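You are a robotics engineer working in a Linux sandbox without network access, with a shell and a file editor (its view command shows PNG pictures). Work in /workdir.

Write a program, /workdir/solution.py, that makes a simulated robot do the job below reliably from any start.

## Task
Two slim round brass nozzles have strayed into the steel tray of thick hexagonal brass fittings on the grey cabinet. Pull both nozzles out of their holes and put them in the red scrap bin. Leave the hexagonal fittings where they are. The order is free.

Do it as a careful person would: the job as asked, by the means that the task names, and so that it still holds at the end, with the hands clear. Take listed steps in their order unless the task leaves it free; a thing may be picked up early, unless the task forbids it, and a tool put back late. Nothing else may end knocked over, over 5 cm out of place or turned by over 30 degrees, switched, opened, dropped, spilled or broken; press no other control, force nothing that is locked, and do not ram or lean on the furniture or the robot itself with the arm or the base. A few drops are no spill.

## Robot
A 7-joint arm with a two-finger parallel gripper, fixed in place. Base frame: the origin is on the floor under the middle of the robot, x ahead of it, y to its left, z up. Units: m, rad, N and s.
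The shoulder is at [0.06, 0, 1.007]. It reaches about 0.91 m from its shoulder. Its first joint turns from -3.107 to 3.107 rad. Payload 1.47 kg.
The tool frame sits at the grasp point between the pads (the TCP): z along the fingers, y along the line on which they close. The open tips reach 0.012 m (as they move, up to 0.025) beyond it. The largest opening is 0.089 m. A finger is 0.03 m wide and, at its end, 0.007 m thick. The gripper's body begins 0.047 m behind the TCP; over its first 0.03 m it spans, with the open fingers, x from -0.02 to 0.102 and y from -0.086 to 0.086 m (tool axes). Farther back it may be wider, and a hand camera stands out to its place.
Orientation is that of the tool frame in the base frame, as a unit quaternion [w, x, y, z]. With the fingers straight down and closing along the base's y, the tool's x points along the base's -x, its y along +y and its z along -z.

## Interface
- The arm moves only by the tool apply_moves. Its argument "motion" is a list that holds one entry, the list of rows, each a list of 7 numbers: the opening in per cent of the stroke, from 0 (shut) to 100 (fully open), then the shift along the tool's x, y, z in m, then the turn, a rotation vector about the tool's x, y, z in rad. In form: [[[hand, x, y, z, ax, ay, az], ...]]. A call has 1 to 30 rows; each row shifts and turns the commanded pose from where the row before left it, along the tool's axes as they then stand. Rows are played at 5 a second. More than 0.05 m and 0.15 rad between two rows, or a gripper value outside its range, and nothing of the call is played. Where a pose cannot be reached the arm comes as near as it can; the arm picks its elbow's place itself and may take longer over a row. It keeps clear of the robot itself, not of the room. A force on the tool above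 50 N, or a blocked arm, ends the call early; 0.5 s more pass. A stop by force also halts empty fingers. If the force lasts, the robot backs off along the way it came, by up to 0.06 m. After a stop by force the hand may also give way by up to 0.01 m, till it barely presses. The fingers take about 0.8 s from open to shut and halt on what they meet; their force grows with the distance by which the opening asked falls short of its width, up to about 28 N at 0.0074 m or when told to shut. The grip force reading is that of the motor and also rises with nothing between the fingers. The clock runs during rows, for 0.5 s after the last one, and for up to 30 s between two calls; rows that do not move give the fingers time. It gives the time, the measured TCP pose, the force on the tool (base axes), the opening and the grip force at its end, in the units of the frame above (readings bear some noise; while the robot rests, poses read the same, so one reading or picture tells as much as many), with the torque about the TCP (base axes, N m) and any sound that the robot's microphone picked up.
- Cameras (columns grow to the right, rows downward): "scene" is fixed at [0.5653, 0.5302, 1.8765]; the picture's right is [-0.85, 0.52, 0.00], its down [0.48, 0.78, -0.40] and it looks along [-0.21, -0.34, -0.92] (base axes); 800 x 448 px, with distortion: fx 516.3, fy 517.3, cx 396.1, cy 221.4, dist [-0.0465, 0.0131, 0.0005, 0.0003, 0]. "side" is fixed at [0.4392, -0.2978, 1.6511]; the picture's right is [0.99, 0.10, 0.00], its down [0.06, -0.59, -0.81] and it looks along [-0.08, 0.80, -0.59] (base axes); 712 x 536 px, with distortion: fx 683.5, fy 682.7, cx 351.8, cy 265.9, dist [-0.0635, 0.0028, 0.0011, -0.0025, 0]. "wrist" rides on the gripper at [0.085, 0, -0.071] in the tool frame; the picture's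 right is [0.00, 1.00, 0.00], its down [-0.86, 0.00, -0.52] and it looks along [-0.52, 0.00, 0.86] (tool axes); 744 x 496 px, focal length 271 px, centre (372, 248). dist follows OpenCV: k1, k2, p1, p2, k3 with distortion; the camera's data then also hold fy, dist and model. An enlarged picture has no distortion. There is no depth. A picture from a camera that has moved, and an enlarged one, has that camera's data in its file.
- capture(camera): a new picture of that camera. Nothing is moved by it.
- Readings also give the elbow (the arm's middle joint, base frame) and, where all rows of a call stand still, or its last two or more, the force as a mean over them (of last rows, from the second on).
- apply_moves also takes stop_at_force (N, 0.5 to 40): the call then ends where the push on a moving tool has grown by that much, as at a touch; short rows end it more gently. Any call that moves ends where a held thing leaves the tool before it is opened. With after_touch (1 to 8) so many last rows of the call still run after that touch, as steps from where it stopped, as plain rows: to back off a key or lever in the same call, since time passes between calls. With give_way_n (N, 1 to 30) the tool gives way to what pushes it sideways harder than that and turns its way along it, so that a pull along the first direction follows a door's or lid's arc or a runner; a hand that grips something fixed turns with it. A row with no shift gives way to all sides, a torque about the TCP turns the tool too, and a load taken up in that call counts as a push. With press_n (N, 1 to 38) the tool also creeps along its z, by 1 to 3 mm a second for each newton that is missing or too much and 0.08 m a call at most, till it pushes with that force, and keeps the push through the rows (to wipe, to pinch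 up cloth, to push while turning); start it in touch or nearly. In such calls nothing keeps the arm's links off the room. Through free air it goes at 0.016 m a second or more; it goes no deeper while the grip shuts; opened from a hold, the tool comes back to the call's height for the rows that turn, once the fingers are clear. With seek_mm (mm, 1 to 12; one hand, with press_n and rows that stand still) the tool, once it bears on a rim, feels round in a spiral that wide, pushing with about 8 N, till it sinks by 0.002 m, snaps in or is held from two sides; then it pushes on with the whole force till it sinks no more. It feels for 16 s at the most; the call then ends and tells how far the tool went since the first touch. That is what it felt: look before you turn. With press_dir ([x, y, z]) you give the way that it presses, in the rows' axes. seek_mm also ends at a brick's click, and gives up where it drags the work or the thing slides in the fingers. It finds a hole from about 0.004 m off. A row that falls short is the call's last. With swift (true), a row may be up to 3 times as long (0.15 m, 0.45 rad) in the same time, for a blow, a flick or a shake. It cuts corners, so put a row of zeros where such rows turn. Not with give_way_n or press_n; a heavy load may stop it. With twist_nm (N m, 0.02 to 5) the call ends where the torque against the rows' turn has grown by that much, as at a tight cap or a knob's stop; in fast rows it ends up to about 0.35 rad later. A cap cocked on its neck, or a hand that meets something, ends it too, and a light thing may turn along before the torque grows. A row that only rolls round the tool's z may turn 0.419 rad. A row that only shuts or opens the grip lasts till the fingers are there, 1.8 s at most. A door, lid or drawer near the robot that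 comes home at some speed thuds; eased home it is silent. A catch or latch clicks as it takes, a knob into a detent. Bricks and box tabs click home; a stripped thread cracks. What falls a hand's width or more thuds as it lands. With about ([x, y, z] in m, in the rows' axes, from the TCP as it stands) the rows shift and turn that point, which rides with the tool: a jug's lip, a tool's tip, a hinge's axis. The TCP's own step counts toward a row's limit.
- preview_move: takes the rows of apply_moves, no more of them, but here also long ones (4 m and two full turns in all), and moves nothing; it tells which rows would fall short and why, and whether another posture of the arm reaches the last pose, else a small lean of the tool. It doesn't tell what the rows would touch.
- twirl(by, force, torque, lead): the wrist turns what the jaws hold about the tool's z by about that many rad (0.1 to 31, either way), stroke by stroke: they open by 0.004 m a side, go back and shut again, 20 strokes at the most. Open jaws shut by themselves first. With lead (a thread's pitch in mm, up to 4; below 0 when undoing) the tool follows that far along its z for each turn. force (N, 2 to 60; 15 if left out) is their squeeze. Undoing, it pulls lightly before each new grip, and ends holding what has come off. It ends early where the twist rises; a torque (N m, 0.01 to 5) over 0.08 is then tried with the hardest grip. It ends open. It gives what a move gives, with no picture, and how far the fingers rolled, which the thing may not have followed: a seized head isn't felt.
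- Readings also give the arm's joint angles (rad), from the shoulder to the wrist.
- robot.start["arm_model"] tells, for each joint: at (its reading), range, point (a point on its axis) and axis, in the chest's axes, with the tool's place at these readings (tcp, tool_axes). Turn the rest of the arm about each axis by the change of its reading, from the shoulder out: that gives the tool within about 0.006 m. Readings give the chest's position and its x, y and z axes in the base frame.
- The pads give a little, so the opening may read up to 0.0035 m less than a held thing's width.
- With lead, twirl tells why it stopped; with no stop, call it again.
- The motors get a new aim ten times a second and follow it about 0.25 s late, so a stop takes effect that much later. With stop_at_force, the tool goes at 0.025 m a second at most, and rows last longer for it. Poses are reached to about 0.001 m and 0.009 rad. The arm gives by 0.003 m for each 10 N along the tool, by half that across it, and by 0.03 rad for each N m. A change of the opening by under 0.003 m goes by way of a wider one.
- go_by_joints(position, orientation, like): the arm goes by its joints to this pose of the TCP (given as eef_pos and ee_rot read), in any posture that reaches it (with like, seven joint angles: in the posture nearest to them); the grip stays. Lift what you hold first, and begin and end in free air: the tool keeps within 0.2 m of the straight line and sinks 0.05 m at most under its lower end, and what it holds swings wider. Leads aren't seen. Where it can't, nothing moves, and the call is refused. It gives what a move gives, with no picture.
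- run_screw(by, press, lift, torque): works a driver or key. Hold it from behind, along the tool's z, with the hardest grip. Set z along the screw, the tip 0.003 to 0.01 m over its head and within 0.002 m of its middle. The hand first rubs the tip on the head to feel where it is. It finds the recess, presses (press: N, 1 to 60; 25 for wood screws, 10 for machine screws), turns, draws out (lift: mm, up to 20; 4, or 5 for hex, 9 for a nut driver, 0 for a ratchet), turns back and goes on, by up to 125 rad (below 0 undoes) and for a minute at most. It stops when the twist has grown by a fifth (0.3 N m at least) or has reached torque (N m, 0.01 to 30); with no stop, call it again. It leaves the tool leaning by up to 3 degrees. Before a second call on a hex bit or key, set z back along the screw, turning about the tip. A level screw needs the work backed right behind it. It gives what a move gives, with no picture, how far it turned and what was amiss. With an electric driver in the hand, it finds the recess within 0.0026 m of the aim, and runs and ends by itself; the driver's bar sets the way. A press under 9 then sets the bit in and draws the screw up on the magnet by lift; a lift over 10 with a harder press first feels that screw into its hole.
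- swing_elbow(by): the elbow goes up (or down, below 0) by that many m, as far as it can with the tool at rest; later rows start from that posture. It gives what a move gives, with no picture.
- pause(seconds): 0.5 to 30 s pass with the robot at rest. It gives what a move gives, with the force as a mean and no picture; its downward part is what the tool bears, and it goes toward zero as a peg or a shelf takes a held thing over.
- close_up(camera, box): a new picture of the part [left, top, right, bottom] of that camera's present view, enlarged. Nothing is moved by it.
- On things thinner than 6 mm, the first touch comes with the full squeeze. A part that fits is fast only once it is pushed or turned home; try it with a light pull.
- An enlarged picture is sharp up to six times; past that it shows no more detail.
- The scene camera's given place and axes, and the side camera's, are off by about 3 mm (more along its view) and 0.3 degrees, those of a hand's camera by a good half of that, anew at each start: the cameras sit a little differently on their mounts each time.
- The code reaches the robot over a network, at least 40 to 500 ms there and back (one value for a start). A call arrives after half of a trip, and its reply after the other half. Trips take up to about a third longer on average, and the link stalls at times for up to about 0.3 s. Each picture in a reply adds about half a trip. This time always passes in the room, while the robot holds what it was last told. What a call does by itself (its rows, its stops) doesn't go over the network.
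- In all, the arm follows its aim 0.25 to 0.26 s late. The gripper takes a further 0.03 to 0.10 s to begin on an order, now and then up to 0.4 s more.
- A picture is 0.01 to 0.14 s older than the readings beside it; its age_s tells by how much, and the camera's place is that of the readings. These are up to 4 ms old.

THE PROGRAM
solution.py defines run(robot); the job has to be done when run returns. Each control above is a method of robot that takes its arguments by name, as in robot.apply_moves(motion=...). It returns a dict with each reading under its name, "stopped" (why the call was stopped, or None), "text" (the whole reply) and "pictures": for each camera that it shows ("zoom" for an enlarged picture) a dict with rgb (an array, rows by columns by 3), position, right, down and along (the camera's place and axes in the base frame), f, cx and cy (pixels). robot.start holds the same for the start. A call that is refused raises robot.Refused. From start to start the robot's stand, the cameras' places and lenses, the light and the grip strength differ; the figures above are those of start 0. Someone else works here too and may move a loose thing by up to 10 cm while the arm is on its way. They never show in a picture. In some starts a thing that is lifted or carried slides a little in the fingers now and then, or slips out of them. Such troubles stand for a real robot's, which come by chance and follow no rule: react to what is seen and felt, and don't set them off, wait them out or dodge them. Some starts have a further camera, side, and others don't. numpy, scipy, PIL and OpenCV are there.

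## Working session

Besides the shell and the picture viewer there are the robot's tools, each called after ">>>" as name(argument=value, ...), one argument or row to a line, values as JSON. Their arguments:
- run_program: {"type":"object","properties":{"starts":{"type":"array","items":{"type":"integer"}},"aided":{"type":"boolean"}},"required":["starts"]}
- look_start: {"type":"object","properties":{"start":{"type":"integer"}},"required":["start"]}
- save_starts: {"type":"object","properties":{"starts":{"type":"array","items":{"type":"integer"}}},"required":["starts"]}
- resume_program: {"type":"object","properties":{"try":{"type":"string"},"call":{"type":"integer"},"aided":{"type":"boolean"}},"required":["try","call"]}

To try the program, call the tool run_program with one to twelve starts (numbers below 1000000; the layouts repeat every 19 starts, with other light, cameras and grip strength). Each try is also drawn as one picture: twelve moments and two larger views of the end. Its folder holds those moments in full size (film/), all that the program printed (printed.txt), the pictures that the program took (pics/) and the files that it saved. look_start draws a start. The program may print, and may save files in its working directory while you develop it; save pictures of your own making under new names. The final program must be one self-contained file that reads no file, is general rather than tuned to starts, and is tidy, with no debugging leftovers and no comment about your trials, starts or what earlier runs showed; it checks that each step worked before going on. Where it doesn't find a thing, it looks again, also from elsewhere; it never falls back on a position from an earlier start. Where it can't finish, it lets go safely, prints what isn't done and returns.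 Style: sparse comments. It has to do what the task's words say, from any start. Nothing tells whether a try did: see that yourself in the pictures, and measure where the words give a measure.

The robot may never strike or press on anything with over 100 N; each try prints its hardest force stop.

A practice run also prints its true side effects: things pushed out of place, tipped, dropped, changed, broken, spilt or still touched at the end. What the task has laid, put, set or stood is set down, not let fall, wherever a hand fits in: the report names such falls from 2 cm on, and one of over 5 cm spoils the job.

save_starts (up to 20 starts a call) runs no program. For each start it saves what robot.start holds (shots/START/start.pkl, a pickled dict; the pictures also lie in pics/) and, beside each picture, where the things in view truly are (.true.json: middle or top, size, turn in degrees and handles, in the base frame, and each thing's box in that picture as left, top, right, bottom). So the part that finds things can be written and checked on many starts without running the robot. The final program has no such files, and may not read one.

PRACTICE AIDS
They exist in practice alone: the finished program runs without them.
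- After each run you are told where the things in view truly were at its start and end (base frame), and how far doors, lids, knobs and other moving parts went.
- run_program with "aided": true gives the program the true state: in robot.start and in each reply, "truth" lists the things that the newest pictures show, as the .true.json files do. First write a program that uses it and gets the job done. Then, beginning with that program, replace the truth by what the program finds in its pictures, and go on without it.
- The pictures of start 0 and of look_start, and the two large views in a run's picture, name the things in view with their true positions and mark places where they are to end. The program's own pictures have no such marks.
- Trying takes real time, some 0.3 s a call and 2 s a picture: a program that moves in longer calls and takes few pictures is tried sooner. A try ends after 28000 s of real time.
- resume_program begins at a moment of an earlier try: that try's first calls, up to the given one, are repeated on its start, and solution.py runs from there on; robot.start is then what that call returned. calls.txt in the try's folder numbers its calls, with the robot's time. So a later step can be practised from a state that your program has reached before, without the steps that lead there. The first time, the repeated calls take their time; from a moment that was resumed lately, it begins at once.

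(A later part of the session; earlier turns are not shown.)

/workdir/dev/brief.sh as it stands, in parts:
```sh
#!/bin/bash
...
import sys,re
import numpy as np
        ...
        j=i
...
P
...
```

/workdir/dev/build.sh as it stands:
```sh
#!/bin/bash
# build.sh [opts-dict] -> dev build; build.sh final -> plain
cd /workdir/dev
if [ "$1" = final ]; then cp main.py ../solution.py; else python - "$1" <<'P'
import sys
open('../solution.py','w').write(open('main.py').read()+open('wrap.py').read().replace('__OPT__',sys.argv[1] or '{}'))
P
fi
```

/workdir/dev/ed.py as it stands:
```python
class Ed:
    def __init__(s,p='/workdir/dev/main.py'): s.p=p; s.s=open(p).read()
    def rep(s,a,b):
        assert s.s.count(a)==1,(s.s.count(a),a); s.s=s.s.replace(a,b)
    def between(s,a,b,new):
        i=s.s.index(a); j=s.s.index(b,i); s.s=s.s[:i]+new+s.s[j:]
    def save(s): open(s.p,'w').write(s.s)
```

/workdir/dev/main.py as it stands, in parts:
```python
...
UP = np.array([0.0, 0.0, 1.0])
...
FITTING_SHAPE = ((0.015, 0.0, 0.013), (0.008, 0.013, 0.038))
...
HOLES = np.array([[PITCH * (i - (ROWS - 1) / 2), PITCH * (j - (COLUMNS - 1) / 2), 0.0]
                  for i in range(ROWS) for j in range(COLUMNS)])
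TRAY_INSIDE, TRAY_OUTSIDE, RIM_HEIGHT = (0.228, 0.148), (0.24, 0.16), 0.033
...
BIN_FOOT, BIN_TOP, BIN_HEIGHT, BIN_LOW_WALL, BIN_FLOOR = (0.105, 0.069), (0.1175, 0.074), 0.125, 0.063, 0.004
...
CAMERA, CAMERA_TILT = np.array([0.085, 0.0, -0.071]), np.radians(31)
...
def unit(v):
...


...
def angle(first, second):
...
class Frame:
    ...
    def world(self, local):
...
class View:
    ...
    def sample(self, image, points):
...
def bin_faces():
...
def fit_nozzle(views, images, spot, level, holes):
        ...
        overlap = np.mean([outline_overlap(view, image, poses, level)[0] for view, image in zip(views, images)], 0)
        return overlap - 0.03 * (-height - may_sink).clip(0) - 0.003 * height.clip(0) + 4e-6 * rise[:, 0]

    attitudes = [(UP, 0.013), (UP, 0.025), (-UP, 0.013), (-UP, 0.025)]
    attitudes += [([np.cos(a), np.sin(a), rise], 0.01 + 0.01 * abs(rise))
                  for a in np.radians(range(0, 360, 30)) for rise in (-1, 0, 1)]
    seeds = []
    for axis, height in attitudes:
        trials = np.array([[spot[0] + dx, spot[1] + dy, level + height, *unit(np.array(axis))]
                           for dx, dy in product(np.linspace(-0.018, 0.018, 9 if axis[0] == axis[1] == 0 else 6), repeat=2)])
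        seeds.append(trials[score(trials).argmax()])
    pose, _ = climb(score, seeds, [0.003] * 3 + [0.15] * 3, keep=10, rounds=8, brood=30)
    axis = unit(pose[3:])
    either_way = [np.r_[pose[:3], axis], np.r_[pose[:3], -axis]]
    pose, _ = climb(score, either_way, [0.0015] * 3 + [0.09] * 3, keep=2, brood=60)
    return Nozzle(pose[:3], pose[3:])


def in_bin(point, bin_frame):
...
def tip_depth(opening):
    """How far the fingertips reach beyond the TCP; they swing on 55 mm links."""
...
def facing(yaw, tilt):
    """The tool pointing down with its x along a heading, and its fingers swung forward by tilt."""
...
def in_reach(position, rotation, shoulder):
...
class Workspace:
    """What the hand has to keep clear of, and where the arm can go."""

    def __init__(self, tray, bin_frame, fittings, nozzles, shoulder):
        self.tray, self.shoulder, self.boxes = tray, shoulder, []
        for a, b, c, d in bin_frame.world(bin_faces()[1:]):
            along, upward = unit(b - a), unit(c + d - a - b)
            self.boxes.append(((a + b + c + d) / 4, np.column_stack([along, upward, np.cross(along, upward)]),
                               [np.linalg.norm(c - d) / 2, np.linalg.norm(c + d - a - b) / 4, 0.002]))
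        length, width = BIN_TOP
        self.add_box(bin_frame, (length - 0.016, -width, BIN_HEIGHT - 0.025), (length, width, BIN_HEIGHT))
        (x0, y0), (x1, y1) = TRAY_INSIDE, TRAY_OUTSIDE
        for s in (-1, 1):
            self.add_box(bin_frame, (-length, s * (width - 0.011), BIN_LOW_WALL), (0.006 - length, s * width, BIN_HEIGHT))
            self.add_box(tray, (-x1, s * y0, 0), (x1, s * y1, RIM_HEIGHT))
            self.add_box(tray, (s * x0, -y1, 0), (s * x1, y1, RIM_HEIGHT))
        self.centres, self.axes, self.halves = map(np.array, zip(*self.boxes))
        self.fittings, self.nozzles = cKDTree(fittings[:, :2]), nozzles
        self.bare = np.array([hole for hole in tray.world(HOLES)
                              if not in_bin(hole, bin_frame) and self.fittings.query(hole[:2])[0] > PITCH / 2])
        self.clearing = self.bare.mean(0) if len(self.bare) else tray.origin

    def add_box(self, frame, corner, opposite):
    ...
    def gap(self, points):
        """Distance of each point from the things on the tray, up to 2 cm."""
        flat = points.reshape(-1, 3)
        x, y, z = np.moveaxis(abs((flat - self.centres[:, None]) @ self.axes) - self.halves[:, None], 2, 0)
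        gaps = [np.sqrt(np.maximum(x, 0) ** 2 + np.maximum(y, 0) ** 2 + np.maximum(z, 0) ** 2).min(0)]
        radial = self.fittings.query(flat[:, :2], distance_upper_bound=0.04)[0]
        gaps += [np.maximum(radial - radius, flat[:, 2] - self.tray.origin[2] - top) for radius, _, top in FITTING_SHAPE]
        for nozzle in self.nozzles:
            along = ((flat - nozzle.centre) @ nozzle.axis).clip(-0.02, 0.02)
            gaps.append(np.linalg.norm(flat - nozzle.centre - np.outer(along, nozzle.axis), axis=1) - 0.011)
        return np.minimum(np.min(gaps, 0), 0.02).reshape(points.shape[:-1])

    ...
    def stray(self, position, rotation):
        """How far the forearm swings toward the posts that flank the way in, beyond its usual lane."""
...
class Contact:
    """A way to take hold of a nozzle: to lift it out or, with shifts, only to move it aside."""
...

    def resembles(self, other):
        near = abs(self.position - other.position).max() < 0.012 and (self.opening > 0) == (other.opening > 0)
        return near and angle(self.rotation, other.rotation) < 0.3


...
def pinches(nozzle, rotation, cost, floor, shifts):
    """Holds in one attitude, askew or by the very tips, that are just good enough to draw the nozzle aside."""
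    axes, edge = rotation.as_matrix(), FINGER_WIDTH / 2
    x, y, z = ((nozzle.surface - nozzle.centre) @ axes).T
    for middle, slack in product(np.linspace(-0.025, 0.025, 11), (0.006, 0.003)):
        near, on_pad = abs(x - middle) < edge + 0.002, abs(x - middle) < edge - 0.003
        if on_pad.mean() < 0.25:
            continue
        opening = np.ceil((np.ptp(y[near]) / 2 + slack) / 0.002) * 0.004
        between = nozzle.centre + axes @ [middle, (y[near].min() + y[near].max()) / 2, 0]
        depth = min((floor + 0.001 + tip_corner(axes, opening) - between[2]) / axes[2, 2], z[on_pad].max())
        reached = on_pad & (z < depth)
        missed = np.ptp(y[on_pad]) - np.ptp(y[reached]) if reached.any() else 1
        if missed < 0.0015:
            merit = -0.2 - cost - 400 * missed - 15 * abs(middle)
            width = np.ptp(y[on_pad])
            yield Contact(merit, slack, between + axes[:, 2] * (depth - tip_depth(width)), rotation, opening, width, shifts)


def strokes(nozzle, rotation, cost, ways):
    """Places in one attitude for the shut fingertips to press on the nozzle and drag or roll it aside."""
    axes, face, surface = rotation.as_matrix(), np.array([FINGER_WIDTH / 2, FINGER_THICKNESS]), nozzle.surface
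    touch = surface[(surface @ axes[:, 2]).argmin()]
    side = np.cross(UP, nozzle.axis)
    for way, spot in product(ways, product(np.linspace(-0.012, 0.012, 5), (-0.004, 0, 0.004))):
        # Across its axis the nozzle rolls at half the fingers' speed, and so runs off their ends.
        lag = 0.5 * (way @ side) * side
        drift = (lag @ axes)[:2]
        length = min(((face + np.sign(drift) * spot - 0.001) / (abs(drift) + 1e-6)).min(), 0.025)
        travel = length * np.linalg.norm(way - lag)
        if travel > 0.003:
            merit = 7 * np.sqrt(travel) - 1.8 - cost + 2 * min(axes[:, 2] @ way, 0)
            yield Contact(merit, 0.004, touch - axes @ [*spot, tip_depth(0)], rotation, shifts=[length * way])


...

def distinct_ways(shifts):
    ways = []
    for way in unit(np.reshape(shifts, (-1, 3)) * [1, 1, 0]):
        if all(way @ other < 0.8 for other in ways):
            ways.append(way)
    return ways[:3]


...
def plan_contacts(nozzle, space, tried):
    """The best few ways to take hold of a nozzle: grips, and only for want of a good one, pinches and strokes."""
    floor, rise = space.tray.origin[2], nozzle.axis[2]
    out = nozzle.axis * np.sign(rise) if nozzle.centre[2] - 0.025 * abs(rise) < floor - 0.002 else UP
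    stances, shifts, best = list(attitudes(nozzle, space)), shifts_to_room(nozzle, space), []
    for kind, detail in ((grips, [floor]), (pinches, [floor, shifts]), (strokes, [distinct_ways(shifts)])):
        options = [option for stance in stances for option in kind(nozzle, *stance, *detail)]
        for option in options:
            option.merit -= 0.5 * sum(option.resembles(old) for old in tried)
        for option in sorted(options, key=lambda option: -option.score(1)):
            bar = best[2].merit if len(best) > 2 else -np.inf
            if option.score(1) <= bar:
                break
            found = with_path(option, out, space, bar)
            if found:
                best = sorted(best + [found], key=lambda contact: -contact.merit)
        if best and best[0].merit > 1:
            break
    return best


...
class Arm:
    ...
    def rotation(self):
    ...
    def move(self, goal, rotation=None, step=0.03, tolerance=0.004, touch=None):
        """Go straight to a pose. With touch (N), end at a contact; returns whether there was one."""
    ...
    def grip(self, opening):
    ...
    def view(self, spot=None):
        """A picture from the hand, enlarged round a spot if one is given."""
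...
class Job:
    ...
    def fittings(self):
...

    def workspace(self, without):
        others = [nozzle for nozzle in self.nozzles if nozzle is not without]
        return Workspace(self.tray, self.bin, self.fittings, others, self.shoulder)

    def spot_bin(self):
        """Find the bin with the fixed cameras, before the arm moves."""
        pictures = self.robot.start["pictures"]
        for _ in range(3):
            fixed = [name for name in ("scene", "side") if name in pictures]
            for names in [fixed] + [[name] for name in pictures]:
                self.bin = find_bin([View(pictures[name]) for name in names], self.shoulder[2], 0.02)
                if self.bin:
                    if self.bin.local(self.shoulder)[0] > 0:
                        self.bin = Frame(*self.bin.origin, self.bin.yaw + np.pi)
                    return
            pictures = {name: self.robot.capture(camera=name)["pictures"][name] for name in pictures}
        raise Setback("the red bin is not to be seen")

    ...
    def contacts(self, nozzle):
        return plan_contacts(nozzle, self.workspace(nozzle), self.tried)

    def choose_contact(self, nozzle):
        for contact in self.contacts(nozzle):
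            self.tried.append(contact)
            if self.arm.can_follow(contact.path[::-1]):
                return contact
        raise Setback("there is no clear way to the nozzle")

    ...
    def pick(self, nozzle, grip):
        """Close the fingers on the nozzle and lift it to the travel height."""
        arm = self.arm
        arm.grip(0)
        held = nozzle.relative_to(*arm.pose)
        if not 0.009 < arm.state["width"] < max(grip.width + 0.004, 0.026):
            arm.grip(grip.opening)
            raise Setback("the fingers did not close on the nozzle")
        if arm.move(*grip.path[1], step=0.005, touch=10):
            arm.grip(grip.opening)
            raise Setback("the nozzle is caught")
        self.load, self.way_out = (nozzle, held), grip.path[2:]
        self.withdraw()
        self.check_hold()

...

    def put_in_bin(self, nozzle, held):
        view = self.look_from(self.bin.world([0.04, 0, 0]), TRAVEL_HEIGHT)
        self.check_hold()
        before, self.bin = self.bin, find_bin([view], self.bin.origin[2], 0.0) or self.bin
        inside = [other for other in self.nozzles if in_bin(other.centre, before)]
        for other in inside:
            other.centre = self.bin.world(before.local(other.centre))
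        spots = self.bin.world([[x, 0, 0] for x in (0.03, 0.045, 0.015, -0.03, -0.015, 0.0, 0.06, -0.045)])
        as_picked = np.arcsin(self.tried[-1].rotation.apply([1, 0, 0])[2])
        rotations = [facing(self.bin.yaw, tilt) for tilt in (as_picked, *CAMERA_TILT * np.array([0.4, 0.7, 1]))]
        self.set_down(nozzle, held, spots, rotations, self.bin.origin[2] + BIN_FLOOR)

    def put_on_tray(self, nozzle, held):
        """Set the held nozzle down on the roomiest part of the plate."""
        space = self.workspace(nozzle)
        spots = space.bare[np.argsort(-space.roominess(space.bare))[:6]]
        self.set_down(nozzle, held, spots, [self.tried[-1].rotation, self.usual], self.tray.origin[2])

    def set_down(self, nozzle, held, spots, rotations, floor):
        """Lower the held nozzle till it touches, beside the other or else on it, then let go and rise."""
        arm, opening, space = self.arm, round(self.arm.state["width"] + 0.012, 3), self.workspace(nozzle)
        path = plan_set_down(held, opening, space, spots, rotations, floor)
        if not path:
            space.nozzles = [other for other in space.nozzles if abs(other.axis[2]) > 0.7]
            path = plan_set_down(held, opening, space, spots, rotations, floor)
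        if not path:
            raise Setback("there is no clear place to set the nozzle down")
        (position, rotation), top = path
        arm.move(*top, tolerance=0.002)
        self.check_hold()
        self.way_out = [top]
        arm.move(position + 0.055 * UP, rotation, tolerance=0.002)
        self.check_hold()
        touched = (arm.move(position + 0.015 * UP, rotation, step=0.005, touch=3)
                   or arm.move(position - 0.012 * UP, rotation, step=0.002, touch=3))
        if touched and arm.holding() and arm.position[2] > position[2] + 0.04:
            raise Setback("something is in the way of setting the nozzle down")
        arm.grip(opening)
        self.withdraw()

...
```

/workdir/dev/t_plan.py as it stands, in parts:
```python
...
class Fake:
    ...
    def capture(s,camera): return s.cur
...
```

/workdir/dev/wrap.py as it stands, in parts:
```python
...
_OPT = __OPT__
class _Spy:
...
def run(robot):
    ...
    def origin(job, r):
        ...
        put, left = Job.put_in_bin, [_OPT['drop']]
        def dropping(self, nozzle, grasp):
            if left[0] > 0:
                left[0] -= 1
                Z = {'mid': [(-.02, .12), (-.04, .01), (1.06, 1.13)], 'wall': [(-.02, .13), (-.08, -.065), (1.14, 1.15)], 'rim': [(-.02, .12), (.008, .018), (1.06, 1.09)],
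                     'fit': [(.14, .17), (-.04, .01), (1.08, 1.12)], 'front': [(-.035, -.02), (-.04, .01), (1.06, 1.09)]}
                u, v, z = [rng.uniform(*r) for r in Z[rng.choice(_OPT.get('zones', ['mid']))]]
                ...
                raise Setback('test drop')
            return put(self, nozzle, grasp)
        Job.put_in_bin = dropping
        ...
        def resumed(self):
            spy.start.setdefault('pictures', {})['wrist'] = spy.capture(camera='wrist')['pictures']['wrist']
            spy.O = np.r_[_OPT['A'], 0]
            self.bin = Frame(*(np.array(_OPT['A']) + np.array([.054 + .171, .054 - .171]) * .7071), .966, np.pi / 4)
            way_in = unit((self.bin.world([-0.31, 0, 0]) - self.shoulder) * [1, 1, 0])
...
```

```bash
cd /workdir; dev/brief.sh runs/029_start201 runs/029_start202 runs/029_start204;  awk '/GRASP 0.74/,/SETBACK/' runs/029_start201/out.txt | cut -c1-130; grep -n "SURVEY\|GRASP" runs/029_start203/out.txt | head -8 | cut -c1-60
```

```text
== runs/029_start201
  [0.0005, -0.0003, 0.9782] [0.0, 0.0, 1.0] 0.86 T [0.0, 0.0, 0.979] 0 | 2.44 [0.0057 -0.0002 0.9938] x [0.99 0.0 0.1] z [0.1 0.0 -0.99] 0.036 0.022  [0.0225]
      SETBACK test drop
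  [0.1112, -0.0006, 0.9781] [0.0, 0.0, 1.0] 0.84 T [0.111, -0.0007, 0.979] 0 | 2.3 [0.1136 -0.0006 0.9956] x [0.98 0.0 0.21] z [0.21 0.0 -0.98] 0.036 0.022  [0.0226]
      SETBACK test drop
  [0.0614, 0.0151, 0.9752] [-1.0, -0.03, -0.08] 0.9 T [0.0622, 0.0141, 0.977] 97 | 0.9 [0.0335 0.0087 0.9949] x [1.0 0.05 0.01] z [-0.0 0.24 -0.97] 0.024 0.016  []
      SETBACK the nozzle has moved
  [0.1327, 0.0185, 0.977] [-1.0, -0.01, 0.03] 0.9 T [0.1322, 0.0191, 0.977] 97 | 0.75 [0.1286 0.0135 0.9976] x [0.01 -1.0 0.0] z [0.21 0.0 -0.98] 0.064 0.0519 PINCH [-0.005 -0.017  0.008] [0.0508, 0.0639, 0.0887]
  [0.1246, 0.0024, 0.9761] [-0.95, -0.06, -0.29] 0.9 T [0.1245, 0.0028, 0.976] 110 | 2.37 [0.1318 0.0033 0.9976] x [0.93 0.06 0.36] z [0.36 -0.0 -0.93] 0.03 0.022  [0.0213, 0.0321, 0.0884]
  [-0.0495, -0.0107, 0.9763] [-0.01, -0.99, 0.11] 0.88 T [-0.0502, -0.0106, 0.977] 97 | 0.74 [-0.0395 -0.0107 0.9885] x [1.0 -0.01 0.0] z [0.0 0.0 -1.0] 0.064 0.0513 PINCH [ 0.04  -0.003  0.008] []
      SETBACK the fingers met something on the way to the nozzle
  [-0.0499, -0.0109, 0.9767] [-0.02, -0.99, 0.11] 0.89 T [-0.0502, -0.0106, 0.977] 97 | 0.24 [-0.0378 -0.0107 0.9918] x [0.98 0.0 0.21] z [0.21 -0.0 -0.98] 0.064 0.0509 PINCH [ 0.04  -0.003  0.008] [0.0509, 0.0641, 0.0889]
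  [0.0094, -0.0222, 0.9742] [-0.4, -0.87, -0.28] 0.89 T [0.0092, -0.0219, 0.976] 106 | 2.45 [0.0139 -0.0125 0.9941] x [0.41 0.91 0.0] z [0.0 0.0 -1.0] 0.046 0.022  [0.0216, 0.0345, 0.0888]
== runs/029_start202
  [0.0001, 0.0006, 0.9786] [0.0, 0.0, 1.0] 0.88 T [0.0, 0.0, 0.979] 0 | 2.44 [0.0076 0.0006 0.9935] x [1.0 -0.0 0.0] z [0.0 0.0 -1.0] 0.036 0.022  [0.0224]
      SETBACK test drop
  [0.1106, -0.0003, 0.9778] [0.0, 0.0, 1.0] 0.87 T [0.111, 0.0007, 0.979] 0 | 2.37 [0.1158 -0.0003 0.9935] x [0.99 0.0 0.1] z [0.1 0.0 -0.99] 0.036 0.022  [0.0225]
      SETBACK test drop
  [0.0104, 0.0054, 0.9758] [-0.96, 0.23, -0.18] 0.93 T [0.0113, 0.0057, 0.977] 97 | 2.23 [0.0244 0.002 0.995] x [0.97 -0.24 0.0] z [0.0 0.0 -1.0] 0.03 0.022  [0.0215, 0.0337, 0.0889]
  [-0.0153, -0.0752, 0.9726] [0.98, 0.03, -0.18] 0.9 T [-0.0156, -0.075, 0.976] 108 | 0.19 [-0.0106 -0.0738 0.9984] x [0.07 -0.97 0.23] z [-0.17 -0.24 -0.96] 0.064 0.05 PINCH [0.015 0.01  0.011] [0.0506, 0.0634, 0.089]
  [-0.0004, -0.0677, 0.974] [0.99, 0.02, -0.11] 0.89 T [0.0, -0.0679, 0.976] 96 | 0.55 [0.0024 -0.0474 0.9947] x [0.21 0.95 -0.24] z [0.0 -0.24 -0.97] 0.064 0.0457 PINCH [0.016 0.023 0.009] [0.052, 0.064, 0.0886]
  [0.0169, -0.0602, 0.9766] [0.96, 0.23, 0.17] 0.89 T [0.0177, -0.0601, 0.977] 97 | 1.13 [0.0283 -0.0461 1.0009] x [0.78 0.38 0.51] z [0.62 -0.28 -0.73] 0.024 0.016  [0.0142, 0.0]
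      SETBACK the nozzle slipped out of the fingers
  [0.0225, -0.0813, 0.9727] [0.9, 0.42, -0.15] 0.9 T [0.0219, -0.0813, 0.976] 107 | 0.54 [0.0223 -0.0711 0.9926] x [-0.06 -0.97 0.24] z [0.0 -0.24 -0.97] 0.064 0.0504 PINCH [-0.016  0.008  0.01 ] [0.0484, 0.0246, 0.0635]
  [0.027, -0.0829, 0.9812] [0.54, 0.54, -0.64] 0.85 T [0.0269, -0.082, 0.979] 132 | 1.4 [0.0173 -0.0721 1.004] x [-0.19 -0.97 0.17] z [0.35 -0.22 -0.91] 0.036 0.022  [0.0228, 0.0219, 0.0338]
== runs/029_start204
  [0.0007, 0.0007, 0.9788] [0.0, 0.0, 1.0] 0.73 T [0.0, 0.0, 0.979] 0 | 2.44 [0.0082 0.0007 0.9938] x [1.0 0.0 0.0] z [0.0 0.0 -1.0] 0.036 0.022  [0.0223, 0.0002]
      SETBACK the nozzle slipped out of the fingers
  [0.0424, -0.0239, 0.9899] [0.0, 0.0, 1.0] 0.7 T [0.0424, -0.024, 0.991] 0 | 2.78 [0.0366 -0.0239 1.0003] x [0.86 0.0 0.52] z [0.52 0.0 -0.86] 0.036 0.022  [0.0221]
      SETBACK test drop
  [0.1105, -0.0011, 0.9799] [0.0, 0.0, 1.0] 0.71 T [0.111, 0.0007, 0.979] 0 | 2.06 [0.1119 0.0022 0.9982] x [0.38 0.89 0.26] z [0.1 0.24 -0.97] 0.036 0.022  [0.0222]
      SETBACK test drop
  [-0.0254, -0.0112, 0.9751] [-0.59, 0.75, -0.31] 0.84 T [-0.0247, -0.012, 0.976] 110 | 2.15 [-0.0202 -0.0156 0.9976] x [-0.58 0.79 0.2] z [-0.17 0.12 -0.98] 0.036 0.022  [0.022, 0.0]
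      SETBACK the nozzle slipped out of the fingers
  [0.1133, -0.0371, 0.9738] [-0.99, -0.11, -0.04] 0.89 T [0.1138, -0.0361, 0.976] 96 | 1.47 [0.1252 -0.0322 0.9987] x [0.97 0.13 0.19] z [0.21 -0.12 -0.97] 0.03 0.022  [0.0224, 0.034, 0.088]
  [0.1172, -0.0772, 0.973] [0.84, -0.53, -0.09] 0.82 T [0.1174, -0.0764, 0.974] 91 | 0.44 [0.1046 -0.0546 0.9957] x [-0.26 0.89 -0.37] z [0.1 -0.36 -0.93] 0.048 0.0289 PINCH [-0.017  0.036  0.01 ] [0.0145, 0.0001, 0.0477]
  [0.1128, -0.0833, 0.9746] [0.28, -0.95, -0.13] 0.84 T [0.1124, -0.0813, 0.974] 91 | 1.58 [0.1086 -0.0683 0.9973] x [-0.26 0.89 -0.37] z [0.1 -0.36 -0.93] 0.046 0.022  [0.0217, 0.0339, 0.0883]
   GRASP 0.74 [-0.0395, -0.0107, 0.9885] x [1.0, -0.01, 0.0] z [0.0, 0.0, -1.0] open 0.064 0.0513 PINCH [ 0.04  -0.003  0.008] top
   (choose_contact 31.8s)
151 move 4  t 389.1 [0.0641, -0.0473, 1.1659] F [-0.3, 0.2, -0.5] w 0.0636  
152 move 6  t 391.0 [-0.0388, -0.0127, 1.0397] F [-0.2, -0.5, -0.3] w 0.0636  
153 move 1  t 392.1 [-0.0405, -0.0097, 1.0387] F [1.3, 0.3, 0.8] w 0.0636  
154 close_up 35 q [0.579, 0.152, 0.405] elbow [-0.4547, -0.0966, 1.2908]
155 move 6 5 t 394.3 [-0.0404, -0.0112, 1.0141] F [0.2, 0.4, 0.6] w 0.0636  
156 move 9 4 t 395.5 [-0.0404, -0.0115, 1.0141] F [0.1, -0.4, 1.3] w 0.0636 stopped in row 2: the force on the tool changed by as 
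      q [0.574, 0.147, 0.403, 1.742, -0.058, 1.264, 0.211] elbow [-0.4585, -0.0926, 1.2896]
   SETBACK the fingers met something on the way to the nozzle
12:   SURVEY bin [0.0535, -0.1726, 0.9654] 44.8 tray [0.1688
27:   GRASP 2.44 [0.009, 0.0003, 0.9938] x [1.0, 0.0, 0.0] z
56:   SURVEY bin [0.0538, -0.1728, 0.965] 45.1 tray [0.1684,
71:   GRASP 2.23 [0.1133, 0.0001, 0.9967] x [0.93, 0.0, 0.36
98:   SURVEY bin [0.0534, -0.1726, 0.9657] 45.0 tray [0.1681
115:   GRASP 0.83 [-0.0403, 0.0167, 1.0148] x [-0.01, 0.99, 
145:   SURVEY bin [0.0527, -0.1725, 0.9654] 44.9 tray [0.167
162:   GRASP -0.3 [-0.041, -0.0754, 1.0089] x [-0.05, -0.97,
```

```bash
cd /workdir/dev; python - <<'P'
from ed import Ed
e=Ed()
e.rep('''    """What the hand has to keep clear of, and where the arm can go."""

    def __init__(self, tray, bin_frame, fittings, nozzles, shoulder):
        self.tray, self.shoulder, self.boxes = tray, shoulder, []
        for a, b, c, d in bin_frame.world(bin_faces()[1:]):
            along, upward = unit(b - a), unit(c + d - a - b)
            self.boxes.append(((a + b + c + d) / 4, np.column_stack([along, upward, np.cross(along, upward)]),
                               [np.linalg.norm(c - d) / 2, np.linalg.norm(c + d - a - b) / 4, 0.002]))
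''','''    """What the hand has to keep clear of as it works at a spot, and where the arm can go."""

    def __init__(self, tray, bin_frame, fittings, nozzles, shoulder, spot):
        self.tray, self.shoulder, self.boxes = tray, shoulder, []
        for a, b, c, d in bin_frame.world(bin_faces()[1:]):
            # The walls are thickened on their far side, so that none passes between the points of the hand.
            middle, along, upward = (a + b + c + d) / 4, unit(b - a), unit(c + d - a - b)
            inward = np.cross(along, upward) * np.sign(np.cross(along, upward) @ (bin_frame.origin - middle))
            middle += inward * (-0.006 if in_bin(spot, bin_frame) else 0.006)
            self.boxes.append((middle, np.column_stack([along, upward, inward]),
                               [np.linalg.norm(c - d) / 2, np.linalg.norm(c + d - a - b) / 4, 0.008]))
''')
e.rep('''    def resembles(self, other):
        near = abs(self.position - other.position).max() < 0.012 and (self.opening > 0) == (other.opening > 0)
        return near and angle(self.rotation, other.rotation) < 0.3
''','''    def likeness(self, other):
        if (self.opening > 0) != (other.opening > 0):
            return 0
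        same_pose = abs(self.position - other.position).max() < 0.012 and angle(self.rotation, other.rotation) < 0.3
        same_stroke = not self.opening and unit(self.shifts[0]) @ unit(other.shifts[0]) > 0.9
        return int(same_pose) + int(same_stroke)
''')
e.rep("option.merit -= 0.5 * sum(option.resembles(old) for old in tried)","option.merit -= 0.5 * sum(map(option.likeness, tried))")
e.rep('''def distinct_ways(shifts):
    ways = []
    for way in unit(np.reshape(shifts, (-1, 3)) * [1, 1, 0]):
        if all(way @ other < 0.8 for other in ways):
            ways.append(way)
    return ways[:3]
''','''def stroke_ways(nozzle, space, shifts):
    """The way in which the nozzle rolls toward the open plate, and others, unlike each other, from the shifts."""
    side = unit(np.cross(UP, nozzle.axis))
    ways = [side * np.sign(side @ (space.clearing - nozzle.centre))]
    for way in unit(np.reshape(shifts, (-1, 3)) * [1, 1, 0]):
        if all(way @ other < 0.8 for other in ways):
            ways.append(way)
    return ways[:3]
''')
e.rep("(strokes, [distinct_ways(shifts)])","(strokes, [stroke_ways(nozzle, space, shifts)])")
e.rep("merit = 7 * np.sqrt(travel) - 1.8 - cost + 2 * min(axes[:, 2] @ way, 0)","merit = 7 * np.sqrt(travel) - 1.6 - cost + 2 * min(axes[:, 2] @ way, 0) - 0.4 * abs(way @ nozzle.axis)")
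e.rep('''    def workspace(self, without):
        others = [nozzle for nozzle in self.nozzles if nozzle is not without]
        return Workspace(self.tray, self.bin, self.fittings, others, self.shoulder)
''','''    def workspace(self, without, spot):
        others = [nozzle for nozzle in self.nozzles if nozzle is not without]
        return Workspace(self.tray, self.bin, self.fittings, others, self.shoulder, spot)
''')
e.rep('''        return plan_contacts(nozzle, self.workspace(nozzle), self.tried)
''','''        in_vain = [contact for place, contact in self.tried if np.linalg.norm(place - nozzle.centre) < 0.006]
        return plan_contacts(nozzle, self.workspace(nozzle, nozzle.centre), in_vain)
''')
e.rep("self.tried.append(contact)","self.tried.append((nozzle.centre, contact))")
e.rep("self.load, self.way_out = (nozzle, held), grip.path[2:]","self.load, self.way_out = (nozzle, held, grip.rotation), grip.path[2:]")
e.rep("def put_in_bin(self, nozzle, held):","def put_in_bin(self, nozzle, held, as_picked):")
e.rep('''        as_picked = np.arcsin(self.tried[-1].rotation.apply([1, 0, 0])[2])
        rotations = [facing(self.bin.yaw, tilt) for tilt in (as_picked, *CAMERA_TILT * np.array([0.4, 0.7, 1]))]
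''','''        tilts = np.arcsin(as_picked.apply([1, 0, 0])[2]), 0.4 * CAMERA_TILT, 0.7 * CAMERA_TILT, CAMERA_TILT
        rotations = [facing(self.bin.yaw, tilt) for tilt in tilts]
''')
e.rep("def put_on_tray(self, nozzle, held):","def put_on_tray(self, nozzle, held, as_picked):")
e.rep("space = self.workspace(nozzle)\n        spots = space.bare","space = self.workspace(nozzle, nozzle.centre)\n        spots = space.bare")
e.rep("[self.tried[-1].rotation, self.usual]","[as_picked, self.usual]")
e.rep("arm, opening, space = self.arm, round(self.arm.state[\"width\"] + 0.012, 3), self.workspace(nozzle)","arm, opening, space = self.arm, round(self.arm.state[\"width\"] + 0.012, 3), self.workspace(nozzle, spots[0])")
e.save()
e=Ed('/workdir/dev/wrap.py')
e.rep("def dropping(self, nozzle, grasp):","def dropping(self, nozzle, *grasp):")
e.rep("return put(self, nozzle, grasp)","return put(self, nozzle, *grasp)")
e.save()
P
grep -n "Workspace(" *.py | grep -v "main_v\|part_"; cat t_case.py; sed -n 135,165p ../runs/029_start203/out.txt | cut -c1-100
```

```text
main.py:892:        return Workspace(self.tray, self.bin, self.fittings, others, self.shoulder, spot)
t_case.py:5:    F,tray,b,fit,sh=cell(k); space=Workspace(tray,b,fit,[],sh)
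t_feas.py:21:        k=rng.integers(4); F,tray,b,fit,sh=cell(k); space=Workspace(tray,b,fit,[],sh)
t_feas2.py:4:    k=[0,1,2,2,3][i%5]; F,tray,b,fit,sh=cell(k); space=Workspace(tray,b,fit,[],sh)
t_nat.py:4:    k=i%4; F,tray,b,fit,sh=cell(k); space=Workspace(tray,b,fit,[],sh)
t_up.py:6:        space=Workspace(tray,b,fit,[o for o in N if o is not n],sh)
from t_feas import *
cases=[(1,(-.0413,-.0809,.9839),(.41,.45,-.79)),(1,(-.0414,-.0881,.9864),(.72,.1,-.68)),(1,(-.035,-.088,.9765),(1,0,-.12)),(2,(-.035,-.088,.9765),(-1,0,-.12)),(0,(.145,-.088,.9765),(1,0,-.12)),(2,(.145,-.088,.9765),(-1,0,-.12)),
 (3,(.128,.026,.9755),(.96,.25,-.13)),(0,(-.035,.025,.9765),(1,0,-.12)),(2,(.145,.025,.9765),(1,0,-.12)),(1,(.037,-.074,.979),(0,0,1)),(2,(.148,-.074,.979),(0,0,1)),(1,(.05,-.089,.9765),(1,0,-.12))]
for k,c,a in cases[int(sys.argv[1])::int(sys.argv[2])]:
    F,tray,b,fit,sh=cell(k); space=Workspace(tray,b,fit,[],sh)
    n=Nozzle(F.world(c),F.axes@a); t=time.time(); G=plan_contacts(n,space,[])
    g=G[0] if G else None
    kind='NONE' if not g else 'grip' if g.shifts is None else 'pinch' if g.opening else 'stroke'
    print(k,c,a,'%.0fs'%(time.time()-t),kind,*([round(g.merit,2),'w%.3f o%.3f'%(g.width,g.opening),'x',(g.rotation.apply([1,0,0])@F.axes)[:2].round(2),'z',(g.rotation.apply(UP)@F.axes)[:2].round(2),'' if g.shifts is None else (g.shifts[0]@F.axes),'top',F.local(g.path[-1][0])[:2]] if g else []),flush=True)
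      q [0.431, 0.307, 0.051, 1.573, 0.122, 0.908, -0.372] elbow [-0.4713, -0.038, 1.2706]
87 move 2  t 228.4 [0.019, -0.1733, 1.0363] F [-0.3, 0.6, 0.6] w 0.0285  
88 move 5  t 230.2 [0.0166, -0.173, 1.1656] F [0.4, 0.0, 0.6] w 0.0285  
89 move 2  t 231.8 [0.0166, -0.1729, 1.1654] F [0.3, -0.2, 0.5] w 0.0888  
90 move 2  t 233.1 [0.0379, -0.1734, 1.201] F [0.5, 0.1, -0.1] w 0.0888  
91 capture 18 q [0.407, 0.323, 0.072] elbow [-0.4662, -0.0463, 1.266]
92 move 5  t 235.9 [0.0885, -0.037, 1.199] F [0.5, 0.5, 0.3] w 0.0888  
93 capture 19 q [0.644, 0.429, 0.108] elbow [-0.4362, -0.0124, 1.2528]
94 move 5  t 238.7 [-0.0315, -0.0385, 1.2018] F [-0.3, -1.5, 1.1] w 0.0888  
95 capture 20 q [0.583, -0.056, 0.105] elbow [-0.5672, 0.0027, 1.3051]
   SURVEY bin [0.0527, -0.1725, 0.9654] 44.9 tray [0.1678, -0.1097, 0.9654] 45.0 occ 42
     seen [-0.0398, -0.0738, 0.972] [-0.97, -0.24, -0.1] 0.89
     seen [0.0521, -0.1921, 0.9797] [0.95, -0.3, 0.03] 0.86
     true [0.0509, -0.1923, 0.981] 97
     true [-0.0403, -0.0742, 0.974] 91
   (survey 25.1s)
96 move 4  t 247.8 [-0.1179, -0.0751, 1.1685] F [-0.7, 0.2, 0.7] w 0.0888  
97 close_up 21 q [0.548, -0.344, 0.028] elbow [-0.6494, 0.019, 1.3006]
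98 move 4  t 250.4 [-0.0155, -0.0715, 1.1658] F [-0.1, 0.1, -0.1] w 0.0888  
99 close_up 22 q [0.557, -0.005, 0.075] elbow [-0.5527, -0.0033, 1.3006]
   INSPECT bin [0.0527, -0.1725, 0.9654] 44.9 tray [0.1678, -0.1097, 0.9654] 45.0 occ 42
     seen [-0.0396, -0.0739, 0.9723] [-0.97, -0.23, -0.04] 0.89
     seen [0.0521, -0.1921, 0.9797] [0.95, -0.3, 0.03] 0.86
     true [0.0509, -0.1923, 0.981] 97
     true [-0.0403, -0.0742, 0.974] 91
   (inspect 8.9s)
100 preview every row is in reach
   GRASP -0.3 [-0.041, -0.0754, 1.0089] x [-0.05, -0.97, 0.24] z [0.1, -0.24, -0.97] open 0.0 0.0 RO
   (choose_contact 28.3s)
101 move 12  t 273.6 [0.0568, -0.0344, 1.1637] F [0.0, 0.9, 0.0] w 0.0002  
102 move 5  t 275.4 [-0.0444, -0.0754, 1.0597] F [-0.3, 0.2, 1.0] w 0.0002  
```

```bash
cd /workdir/dev; python - <<'P'
from ed import Ed
e=Ed('/workdir/dev/wrap.py')
e.rep("            spy.O = np.r_[_OPT['A'], 0]\n","            spy.O = np.r_[_OPT['A'], 0]; self.occupied &= HOLES[:, 0] > 0\n")
e.save()
P
sed -i 's/space=Workspace(tray,b,fit,\[\],sh)/space=Workspace(tray,b,fit,[],sh,F.origin)/' t_case.py t_feas.py t_feas2.py t_nat.py; sed -i 's/if o is not n\],sh)/if o is not n],sh,n.centre)/' t_up.py; ./build.sh "{'A':[0.489,0.422]}"
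```

```text
(no output)
```

>>> resume_program(
  try="029_start203",
  call=89,
  aided=true,
)

```text
start 203: the program ran to its end; ended at 655 s after 184 calls; force stops 0; side effects: none; picture: runs/030_start203/film.png
truly, at the start (base frame, m): brass nozzle middle [0.567, 0.501, 0.979], turned -135.0 degrees; scrap bin middle [0.649, 0.338, 1.028], turned -45.0 degrees; brass nozzle middle [0.489, 0.422, 0.979], turned -135.0 degrees
truly, at the end (base frame, m): brass nozzle middle [0.635, 0.318, 0.981], turned -52.0 degrees; scrap bin middle [0.649, 0.338, 1.028], turned -45.0 degrees; brass nozzle middle [0.681, 0.369, 0.981], turned 128.0 degrees
Both nozzles are in the scrap bin.
```

```bash
cd /workdir; dev/brief.sh runs/030_start203; grep "choose_contact" runs/030_start203/out.txt | tr '\n' ' '; grep " 4 t\| 2 t" runs/030_start203/out.txt | head -0; awk '/GRASP/{n++} n==1' runs/030_start203/out.txt | head -22 | cut -c1-120
```

```text
== runs/030_start203
  [0.0046, -0.0364, 0.9758] [0.06, -0.98, -0.17] 0.86 T [0.0028, -0.0354, 0.976] 95 | 2.38 [0.004 -0.0255 0.995] x [-0.06 1.0 0.0] z [0.0 0.0 -1.0] 0.046 0.022  [0.0216, 0.0337, 0.0886]
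  [-0.0335, -0.075, 0.9729] [-0.98, -0.17, -0.05] 0.9 T [-0.0339, -0.075, 0.976] 96 | -0.11 [-0.0364 -0.057 1.0042] x [0.58 0.81 -0.08] z [0.2 -0.24 -0.95] 0.0 0.0 ROLL [0.024 0.007 0.   ] [0.0889]
  [-0.0183, -0.0711, 0.9742] [-0.96, -0.1, -0.28] 0.88 T [-0.0191, -0.0714, 0.976] 106 | 0.09 [-0.0166 -0.054 1.0088] x [0.64 0.76 0.06] z [0.35 -0.23 -0.91] 0.0 0.0 ROLL [0.024 0.007 0.   ] [0.089]
  [-0.0162, -0.0689, 0.975] [-0.96, 0.21, -0.16] 0.9 T [-0.0177, -0.07, 0.977] 97 | -0.25 [-0.0159 -0.0593 0.9929] x [-0.01 0.97 -0.24] z [-0.0 -0.24 -0.97] 0.06 0.052 PINCH [0.027 0.007 0.009] [0.0522, 0.0598, 0.089]
  [0.0105, -0.0618, 0.9766] [-0.95, 0.22, -0.21] 0.9 T [0.0099, -0.0622, 0.977] 97 | 0.51 [0.0053 -0.0439 0.9993] x [-0.02 0.99 -0.13] z [0.21 -0.12 -0.97] 0.064 0.0432 PINCH [-0.012  0.025  0.008] [0.0376, 0.0637, 0.0886]
  [0.0057, -0.0418, 0.9752] [-0.98, 0.18, -0.13] 0.91 T [0.0049, -0.0417, 0.976] 96 | 1.92 [0.0062 -0.0398 0.9992] x [0.75 -0.09 0.65] z [0.63 -0.19 -0.75] 0.03 0.022  [0.022, 0.0337, 0.0887]
   (choose_contact 4.6s)    (choose_contact 36.9s)    (choose_contact 19.0s)    (choose_contact 25.9s)    (choose_contact 11.9s)    (choose_contact 4.6s)    GRASP 2.38 [0.004, -0.0255, 0.995] x [-0.06, 1.0, 0.0] z [0.0, 0.0, -1.0] open 0.046 0.022  top [0.0577, -0.0356, 1.1
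   (choose_contact 4.6s)
14 move 13  t 286.2 [0.0568, -0.0353, 1.1621] F [0.3, -0.7, 0.4] w 0.0462  
15 move 5  t 288.1 [0.0046, -0.0237, 1.0453] F [0.1, 0.4, 0.1] w 0.0462  
16 close_up 7 q [0.611, 0.492, 0.19] elbow [-0.418, -0.0161, 1.2433]
17 move 6 5 t 290.4 [0.004, -0.0282, 1.0199] F [-0.5, -0.3, 0.1] w 0.0462  
18 move 1 5 t 291.3 [0.0037, -0.0251, 1.0197] F [-0.6, 0.5, -0.3] w 0.0462  
19 move 9 4 t 293.8 [0.0039, -0.0243, 0.9954] F [0.0, -0.7, -0.5] w 0.0462  
20 move 1 4 t 294.7 [0.0045, -0.0258, 0.9951] F [0.0, -0.2, 0.5] w 0.0462  
21 move 2  t 296.2 [0.0045, -0.0257, 0.9952] F [0.2, 0.8, -0.1] w 0.0216  
22 move 5 10 t 297.9 [0.003, -0.0252, 1.0208] F [0.9, -1.3, -0.9] w 0.0216  
23 move 1  t 298.9 [0.0036, -0.0258, 1.045] F [0.3, 0.1, -0.2] w 0.0216  
24 move 5  t 300.6 [0.0593, -0.0358, 1.1626] F [0.0, 0.6, -1.1] w 0.0216  
25 move 13  t 304.0 [0.0547, -0.1753, 1.1693] F [0.5, 0.3, -1.8] w 0.0216  
26 move 1  t 304.9 [0.0576, -0.1711, 1.166] F [-0.4, 1.3, 0.3] w 0.0216  
27 capture 8 q [0.522, 0.356, -0.058] elbow [-0.4565, -0.0342, 1.2619]
28 move 2  t 308.3 [0.027, -0.1744, 1.1646] F [-0.3, 0.6, -0.1] w 0.0216  
29 move 4  t 309.8 [0.0267, -0.1701, 1.068] F [0.3, -0.3, 0.5] w 0.0216  
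30 move 1  t 310.6 [0.0266, -0.1728, 1.0645] F [0.3, -0.3, -1.1] w 0.0216  
31 move 8 3 t 312.9 [0.026, -0.1731, 1.025] F [-0.8, -0.6, -0.4] w 0.0216  
32 move 13 3 t 315.7 [0.0267, -0.1739, 1.0093] F [-0.8, -0.2, 0.2] w 0.0216 stopped in row 10: the force on the tool cha
      q [0.517, 0.344, -0.045, 1.597, 0.164, 0.846, -0.393] elbow [-0.4559, -0.0356, 1.2652]
```

```bash
cd /workdir/dev; awk 'length>120{print FILENAME":"FNR": "length": "$0}' main.py; python -m pyflakes main.py 2>&1 | head; python - <<'P'
import ast,re
s=open('main.py').read()
t=ast.parse(s)
names=[n.name for n in ast.walk(t) if isinstance(n,(ast.FunctionDef,ast.ClassDef))]+[x.id for n in t.body if isinstance(n,ast.Assign) for x in ast.walk(n.targets[0]) if isinstance(x,ast.Name)]+[a.asname or a.name for n in t.body if isinstance(n,(ast.Import,ast.ImportFrom)) for a in n.names]
print([n for n in names if len(re.findall(r'\b'+n+r'\b',s))<2])
P
```

```text
main.py:331: 121:     half = np.sqrt((major[:, None] ** 2 * (1 - ((t[..., None] - middle[:, None]) / minor[:, None]) ** 2)).max(2).clip(0))
main.py:360: 125:                            for dx, dy in product(np.linspace(-0.018, 0.018, 9 if axis[0] == axis[1] == 0 else 6), repeat=2)])
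main.py:385: 121:     usable = [(view, mask) for view, mask in zip(views, masks) if view.sample(cv2.blur(mask, (21, 21)), [spot])[0] > 0.1]
main.py:490: 122:             self.add_box(bin_frame, (-length, s * (width - 0.011), BIN_LOW_WALL), (0.006 - length, s * width, BIN_HEIGHT))
main.py:500: 122:         self.boxes.append((frame.world(np.add(corner, opposite) / 2), frame.axes, abs(np.subtract(corner, opposite)) / 2))
main.py:508: 121:         gaps += [np.maximum(radial - radius, flat[:, 2] - self.tray.origin[2] - top) for radius, _, top in FITTING_SHAPE]
main.py:531: 127:         return in_reach(position, rotation, self.shoulder) and (abs(y) < lane).all() and self.stray(position, rotation) < 0.008
main.py:633: 124:             yield Contact(merit, slack, between + axes[:, 2] * (depth - tip_depth(width)), rotation, opening, width, shifts)
python3.13: No module named pyflakes
['run']
```

```bash
cd /workdir/dev; python - <<'P'
from ed import Ed
e=Ed()
e.rep('''    half = np.sqrt((major[:, None] ** 2 * (1 - ((t[..., None] - middle[:, None]) / minor[:, None]) ** 2)).max(2).clip(0))
''','''    off_ring = (t[..., None] - middle[:, None]) / minor[:, None]
    half = np.sqrt((major[:, None] ** 2 * (1 - off_ring ** 2)).max(2).clip(0))
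''')
e.rep('''        trials = np.array([[spot[0] + dx, spot[1] + dy, level + height, *unit(np.array(axis))]
                           for dx, dy in product(np.linspace(-0.018, 0.018, 9 if axis[0] == axis[1] == 0 else 6), repeat=2)])
''','''        offsets = np.linspace(-0.018, 0.018, 9 if axis[0] == axis[1] == 0 else 6)
        trials = np.array([[spot[0] + dx, spot[1] + dy, level + height, *unit(np.array(axis))]
                           for dx, dy in product(offsets, repeat=2)])
''')
e.rep('''    usable = [(view, mask) for view, mask in zip(views, masks) if view.sample(cv2.blur(mask, (21, 21)), [spot])[0] > 0.1]
''','''    usable = [(view, mask) for view, mask in zip(views, masks)
              if view.sample(cv2.blur(mask, (21, 21)), [spot])[0] > 0.1]
''')
e.rep('''        length, width = BIN_TOP
        self.add_box(bin_frame, (length - 0.016, -width, BIN_HEIGHT - 0.025), (length, width, BIN_HEIGHT))
        (x0, y0), (x1, y1) = TRAY_INSIDE, TRAY_OUTSIDE
        for s in (-1, 1):
            self.add_box(bin_frame, (-length, s * (width - 0.011), BIN_LOW_WALL), (0.006 - length, s * width, BIN_HEIGHT))
''','''        (x, y), (x0, y0), (x1, y1) = BIN_TOP, TRAY_INSIDE, TRAY_OUTSIDE
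        self.add_box(bin_frame, (x - 0.016, -y, BIN_HEIGHT - 0.025), (x, y, BIN_HEIGHT))
        for s in (-1, 1):
            self.add_box(bin_frame, (-x, s * (y - 0.011), BIN_LOW_WALL), (0.006 - x, s * y, BIN_HEIGHT))
''')
e.rep('''        self.boxes.append((frame.world(np.add(corner, opposite) / 2), frame.axes, abs(np.subtract(corner, opposite)) / 2))
''','''        middle = np.add(corner, opposite) / 2
        self.boxes.append((frame.world(middle), frame.axes, abs(corner - middle)))
''')
e.rep('''        radial = self.fittings.query(flat[:, :2], distance_upper_bound=0.04)[0]
        gaps += [np.maximum(radial - radius, flat[:, 2] - self.tray.origin[2] - top) for radius, _, top in FITTING_SHAPE]
''','''        radial = self.fittings.query(flat[:, :2], distance_upper_bound=0.04)[0]
        height = flat[:, 2] - self.tray.origin[2]
        gaps += [np.maximum(radial - radius, height - top) for radius, _, top in FITTING_SHAPE]
''')
e.rep('''        return in_reach(position, rotation, self.shoulder) and (abs(y) < lane).all() and self.stray(position, rotation) < 0.008
''','''        in_lane = (abs(y) < lane).all() and self.stray(position, rotation) < 0.008
        return in_lane and in_reach(position, rotation, self.shoulder)
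''')
e.rep('''            merit = -0.2 - cost - 400 * missed - 15 * abs(middle)
            width = np.ptp(y[on_pad])
            yield Contact(merit, slack, between + axes[:, 2] * (depth - tip_depth(width)), rotation, opening, width, shifts)
''','''            merit, width = -0.2 - cost - 400 * missed - 15 * abs(middle), np.ptp(y[on_pad])
            position = between + axes[:, 2] * (depth - tip_depth(width))
            yield Contact(merit, slack, position, rotation, opening, width, shifts)
''')
e.rep('''        """Find the bin with the fixed cameras, before the arm moves."""''','''        """Find the bin with the fixed cameras, drawing the hand back if it may be in their way."""''')
e.rep('''            pictures = {name: self.robot.capture(camera=name)["pictures"][name] for name in pictures}
''','''            self.arm.move(self.arm.position + 0.04 * unit((self.shoulder - self.arm.position) * [1, 1, 0]))
            pictures = {name: self.robot.capture(camera=name)["pictures"][name] for name in pictures}
''')
e.save()
P
awk 'length>120' main.py; python t_up.py 2>&1 | tail -10; ./build.sh "{'drop':2,'seed':7,'zones':['wall','mid','rim','front']}"
```

```text
1 0.11 2s 2.38 w0.022 o0.036 [ 0.113 -0.     0.994] x [0.99 0.   0.1 ] z [ 0.1  -0.   -0.99] top [ 0.056 -0.037]
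1 0.11 2s 2.36 w0.022 o0.036 [0.114 0.    0.995] x [ 0.98 -0.    0.21] z [ 0.21 -0.   -0.98] top [ 0.056 -0.037]
2 0.0 3s 2.44 w0.022 o0.036 [0.005 0.    0.995] x [0.99 0.   0.1 ] z [ 0.1  -0.   -0.99] top [ 0.056 -0.037]
2 0.0 3s 2.44 w0.022 o0.036 [0.008 0.    0.994] x [1. 0. 0.] z [ 0.  0. -1.] top [ 0.056 -0.037]
2 0.11 2s 2.27 w0.022 o0.036 [ 0.112 -0.     0.997] x [ 0.93 -0.    0.36] z [ 0.36 -0.   -0.93] top [ 0.056 -0.037]
2 0.11 2s 2.13 w0.022 o0.036 [ 0.11  -0.     0.997] x [ 0.93 -0.    0.36] z [ 0.36 -0.   -0.93] top [ 0.056 -0.037]
3 0.0 3s 2.44 w0.022 o0.036 [0.005 0.    0.995] x [0.99 0.   0.1 ] z [ 0.1  -0.   -0.99] top [ 0.056 -0.037]
3 0.0 3s 2.44 w0.022 o0.036 [0.008 0.    0.994] x [1. 0. 0.] z [ 0.  0. -1.] top [ 0.056 -0.037]
3 0.11 3s 2.36 w0.022 o0.036 [0.114 0.    0.995] x [ 0.98 -0.    0.21] z [ 0.21 -0.   -0.98] top [ 0.056 -0.037]
3 0.11 3s 2.32 w0.022 o0.036 [ 0.109 -0.     0.994] x [0.99 0.   0.1 ] z [ 0.1  -0.   -0.99] top [ 0.056 -0.037]
```

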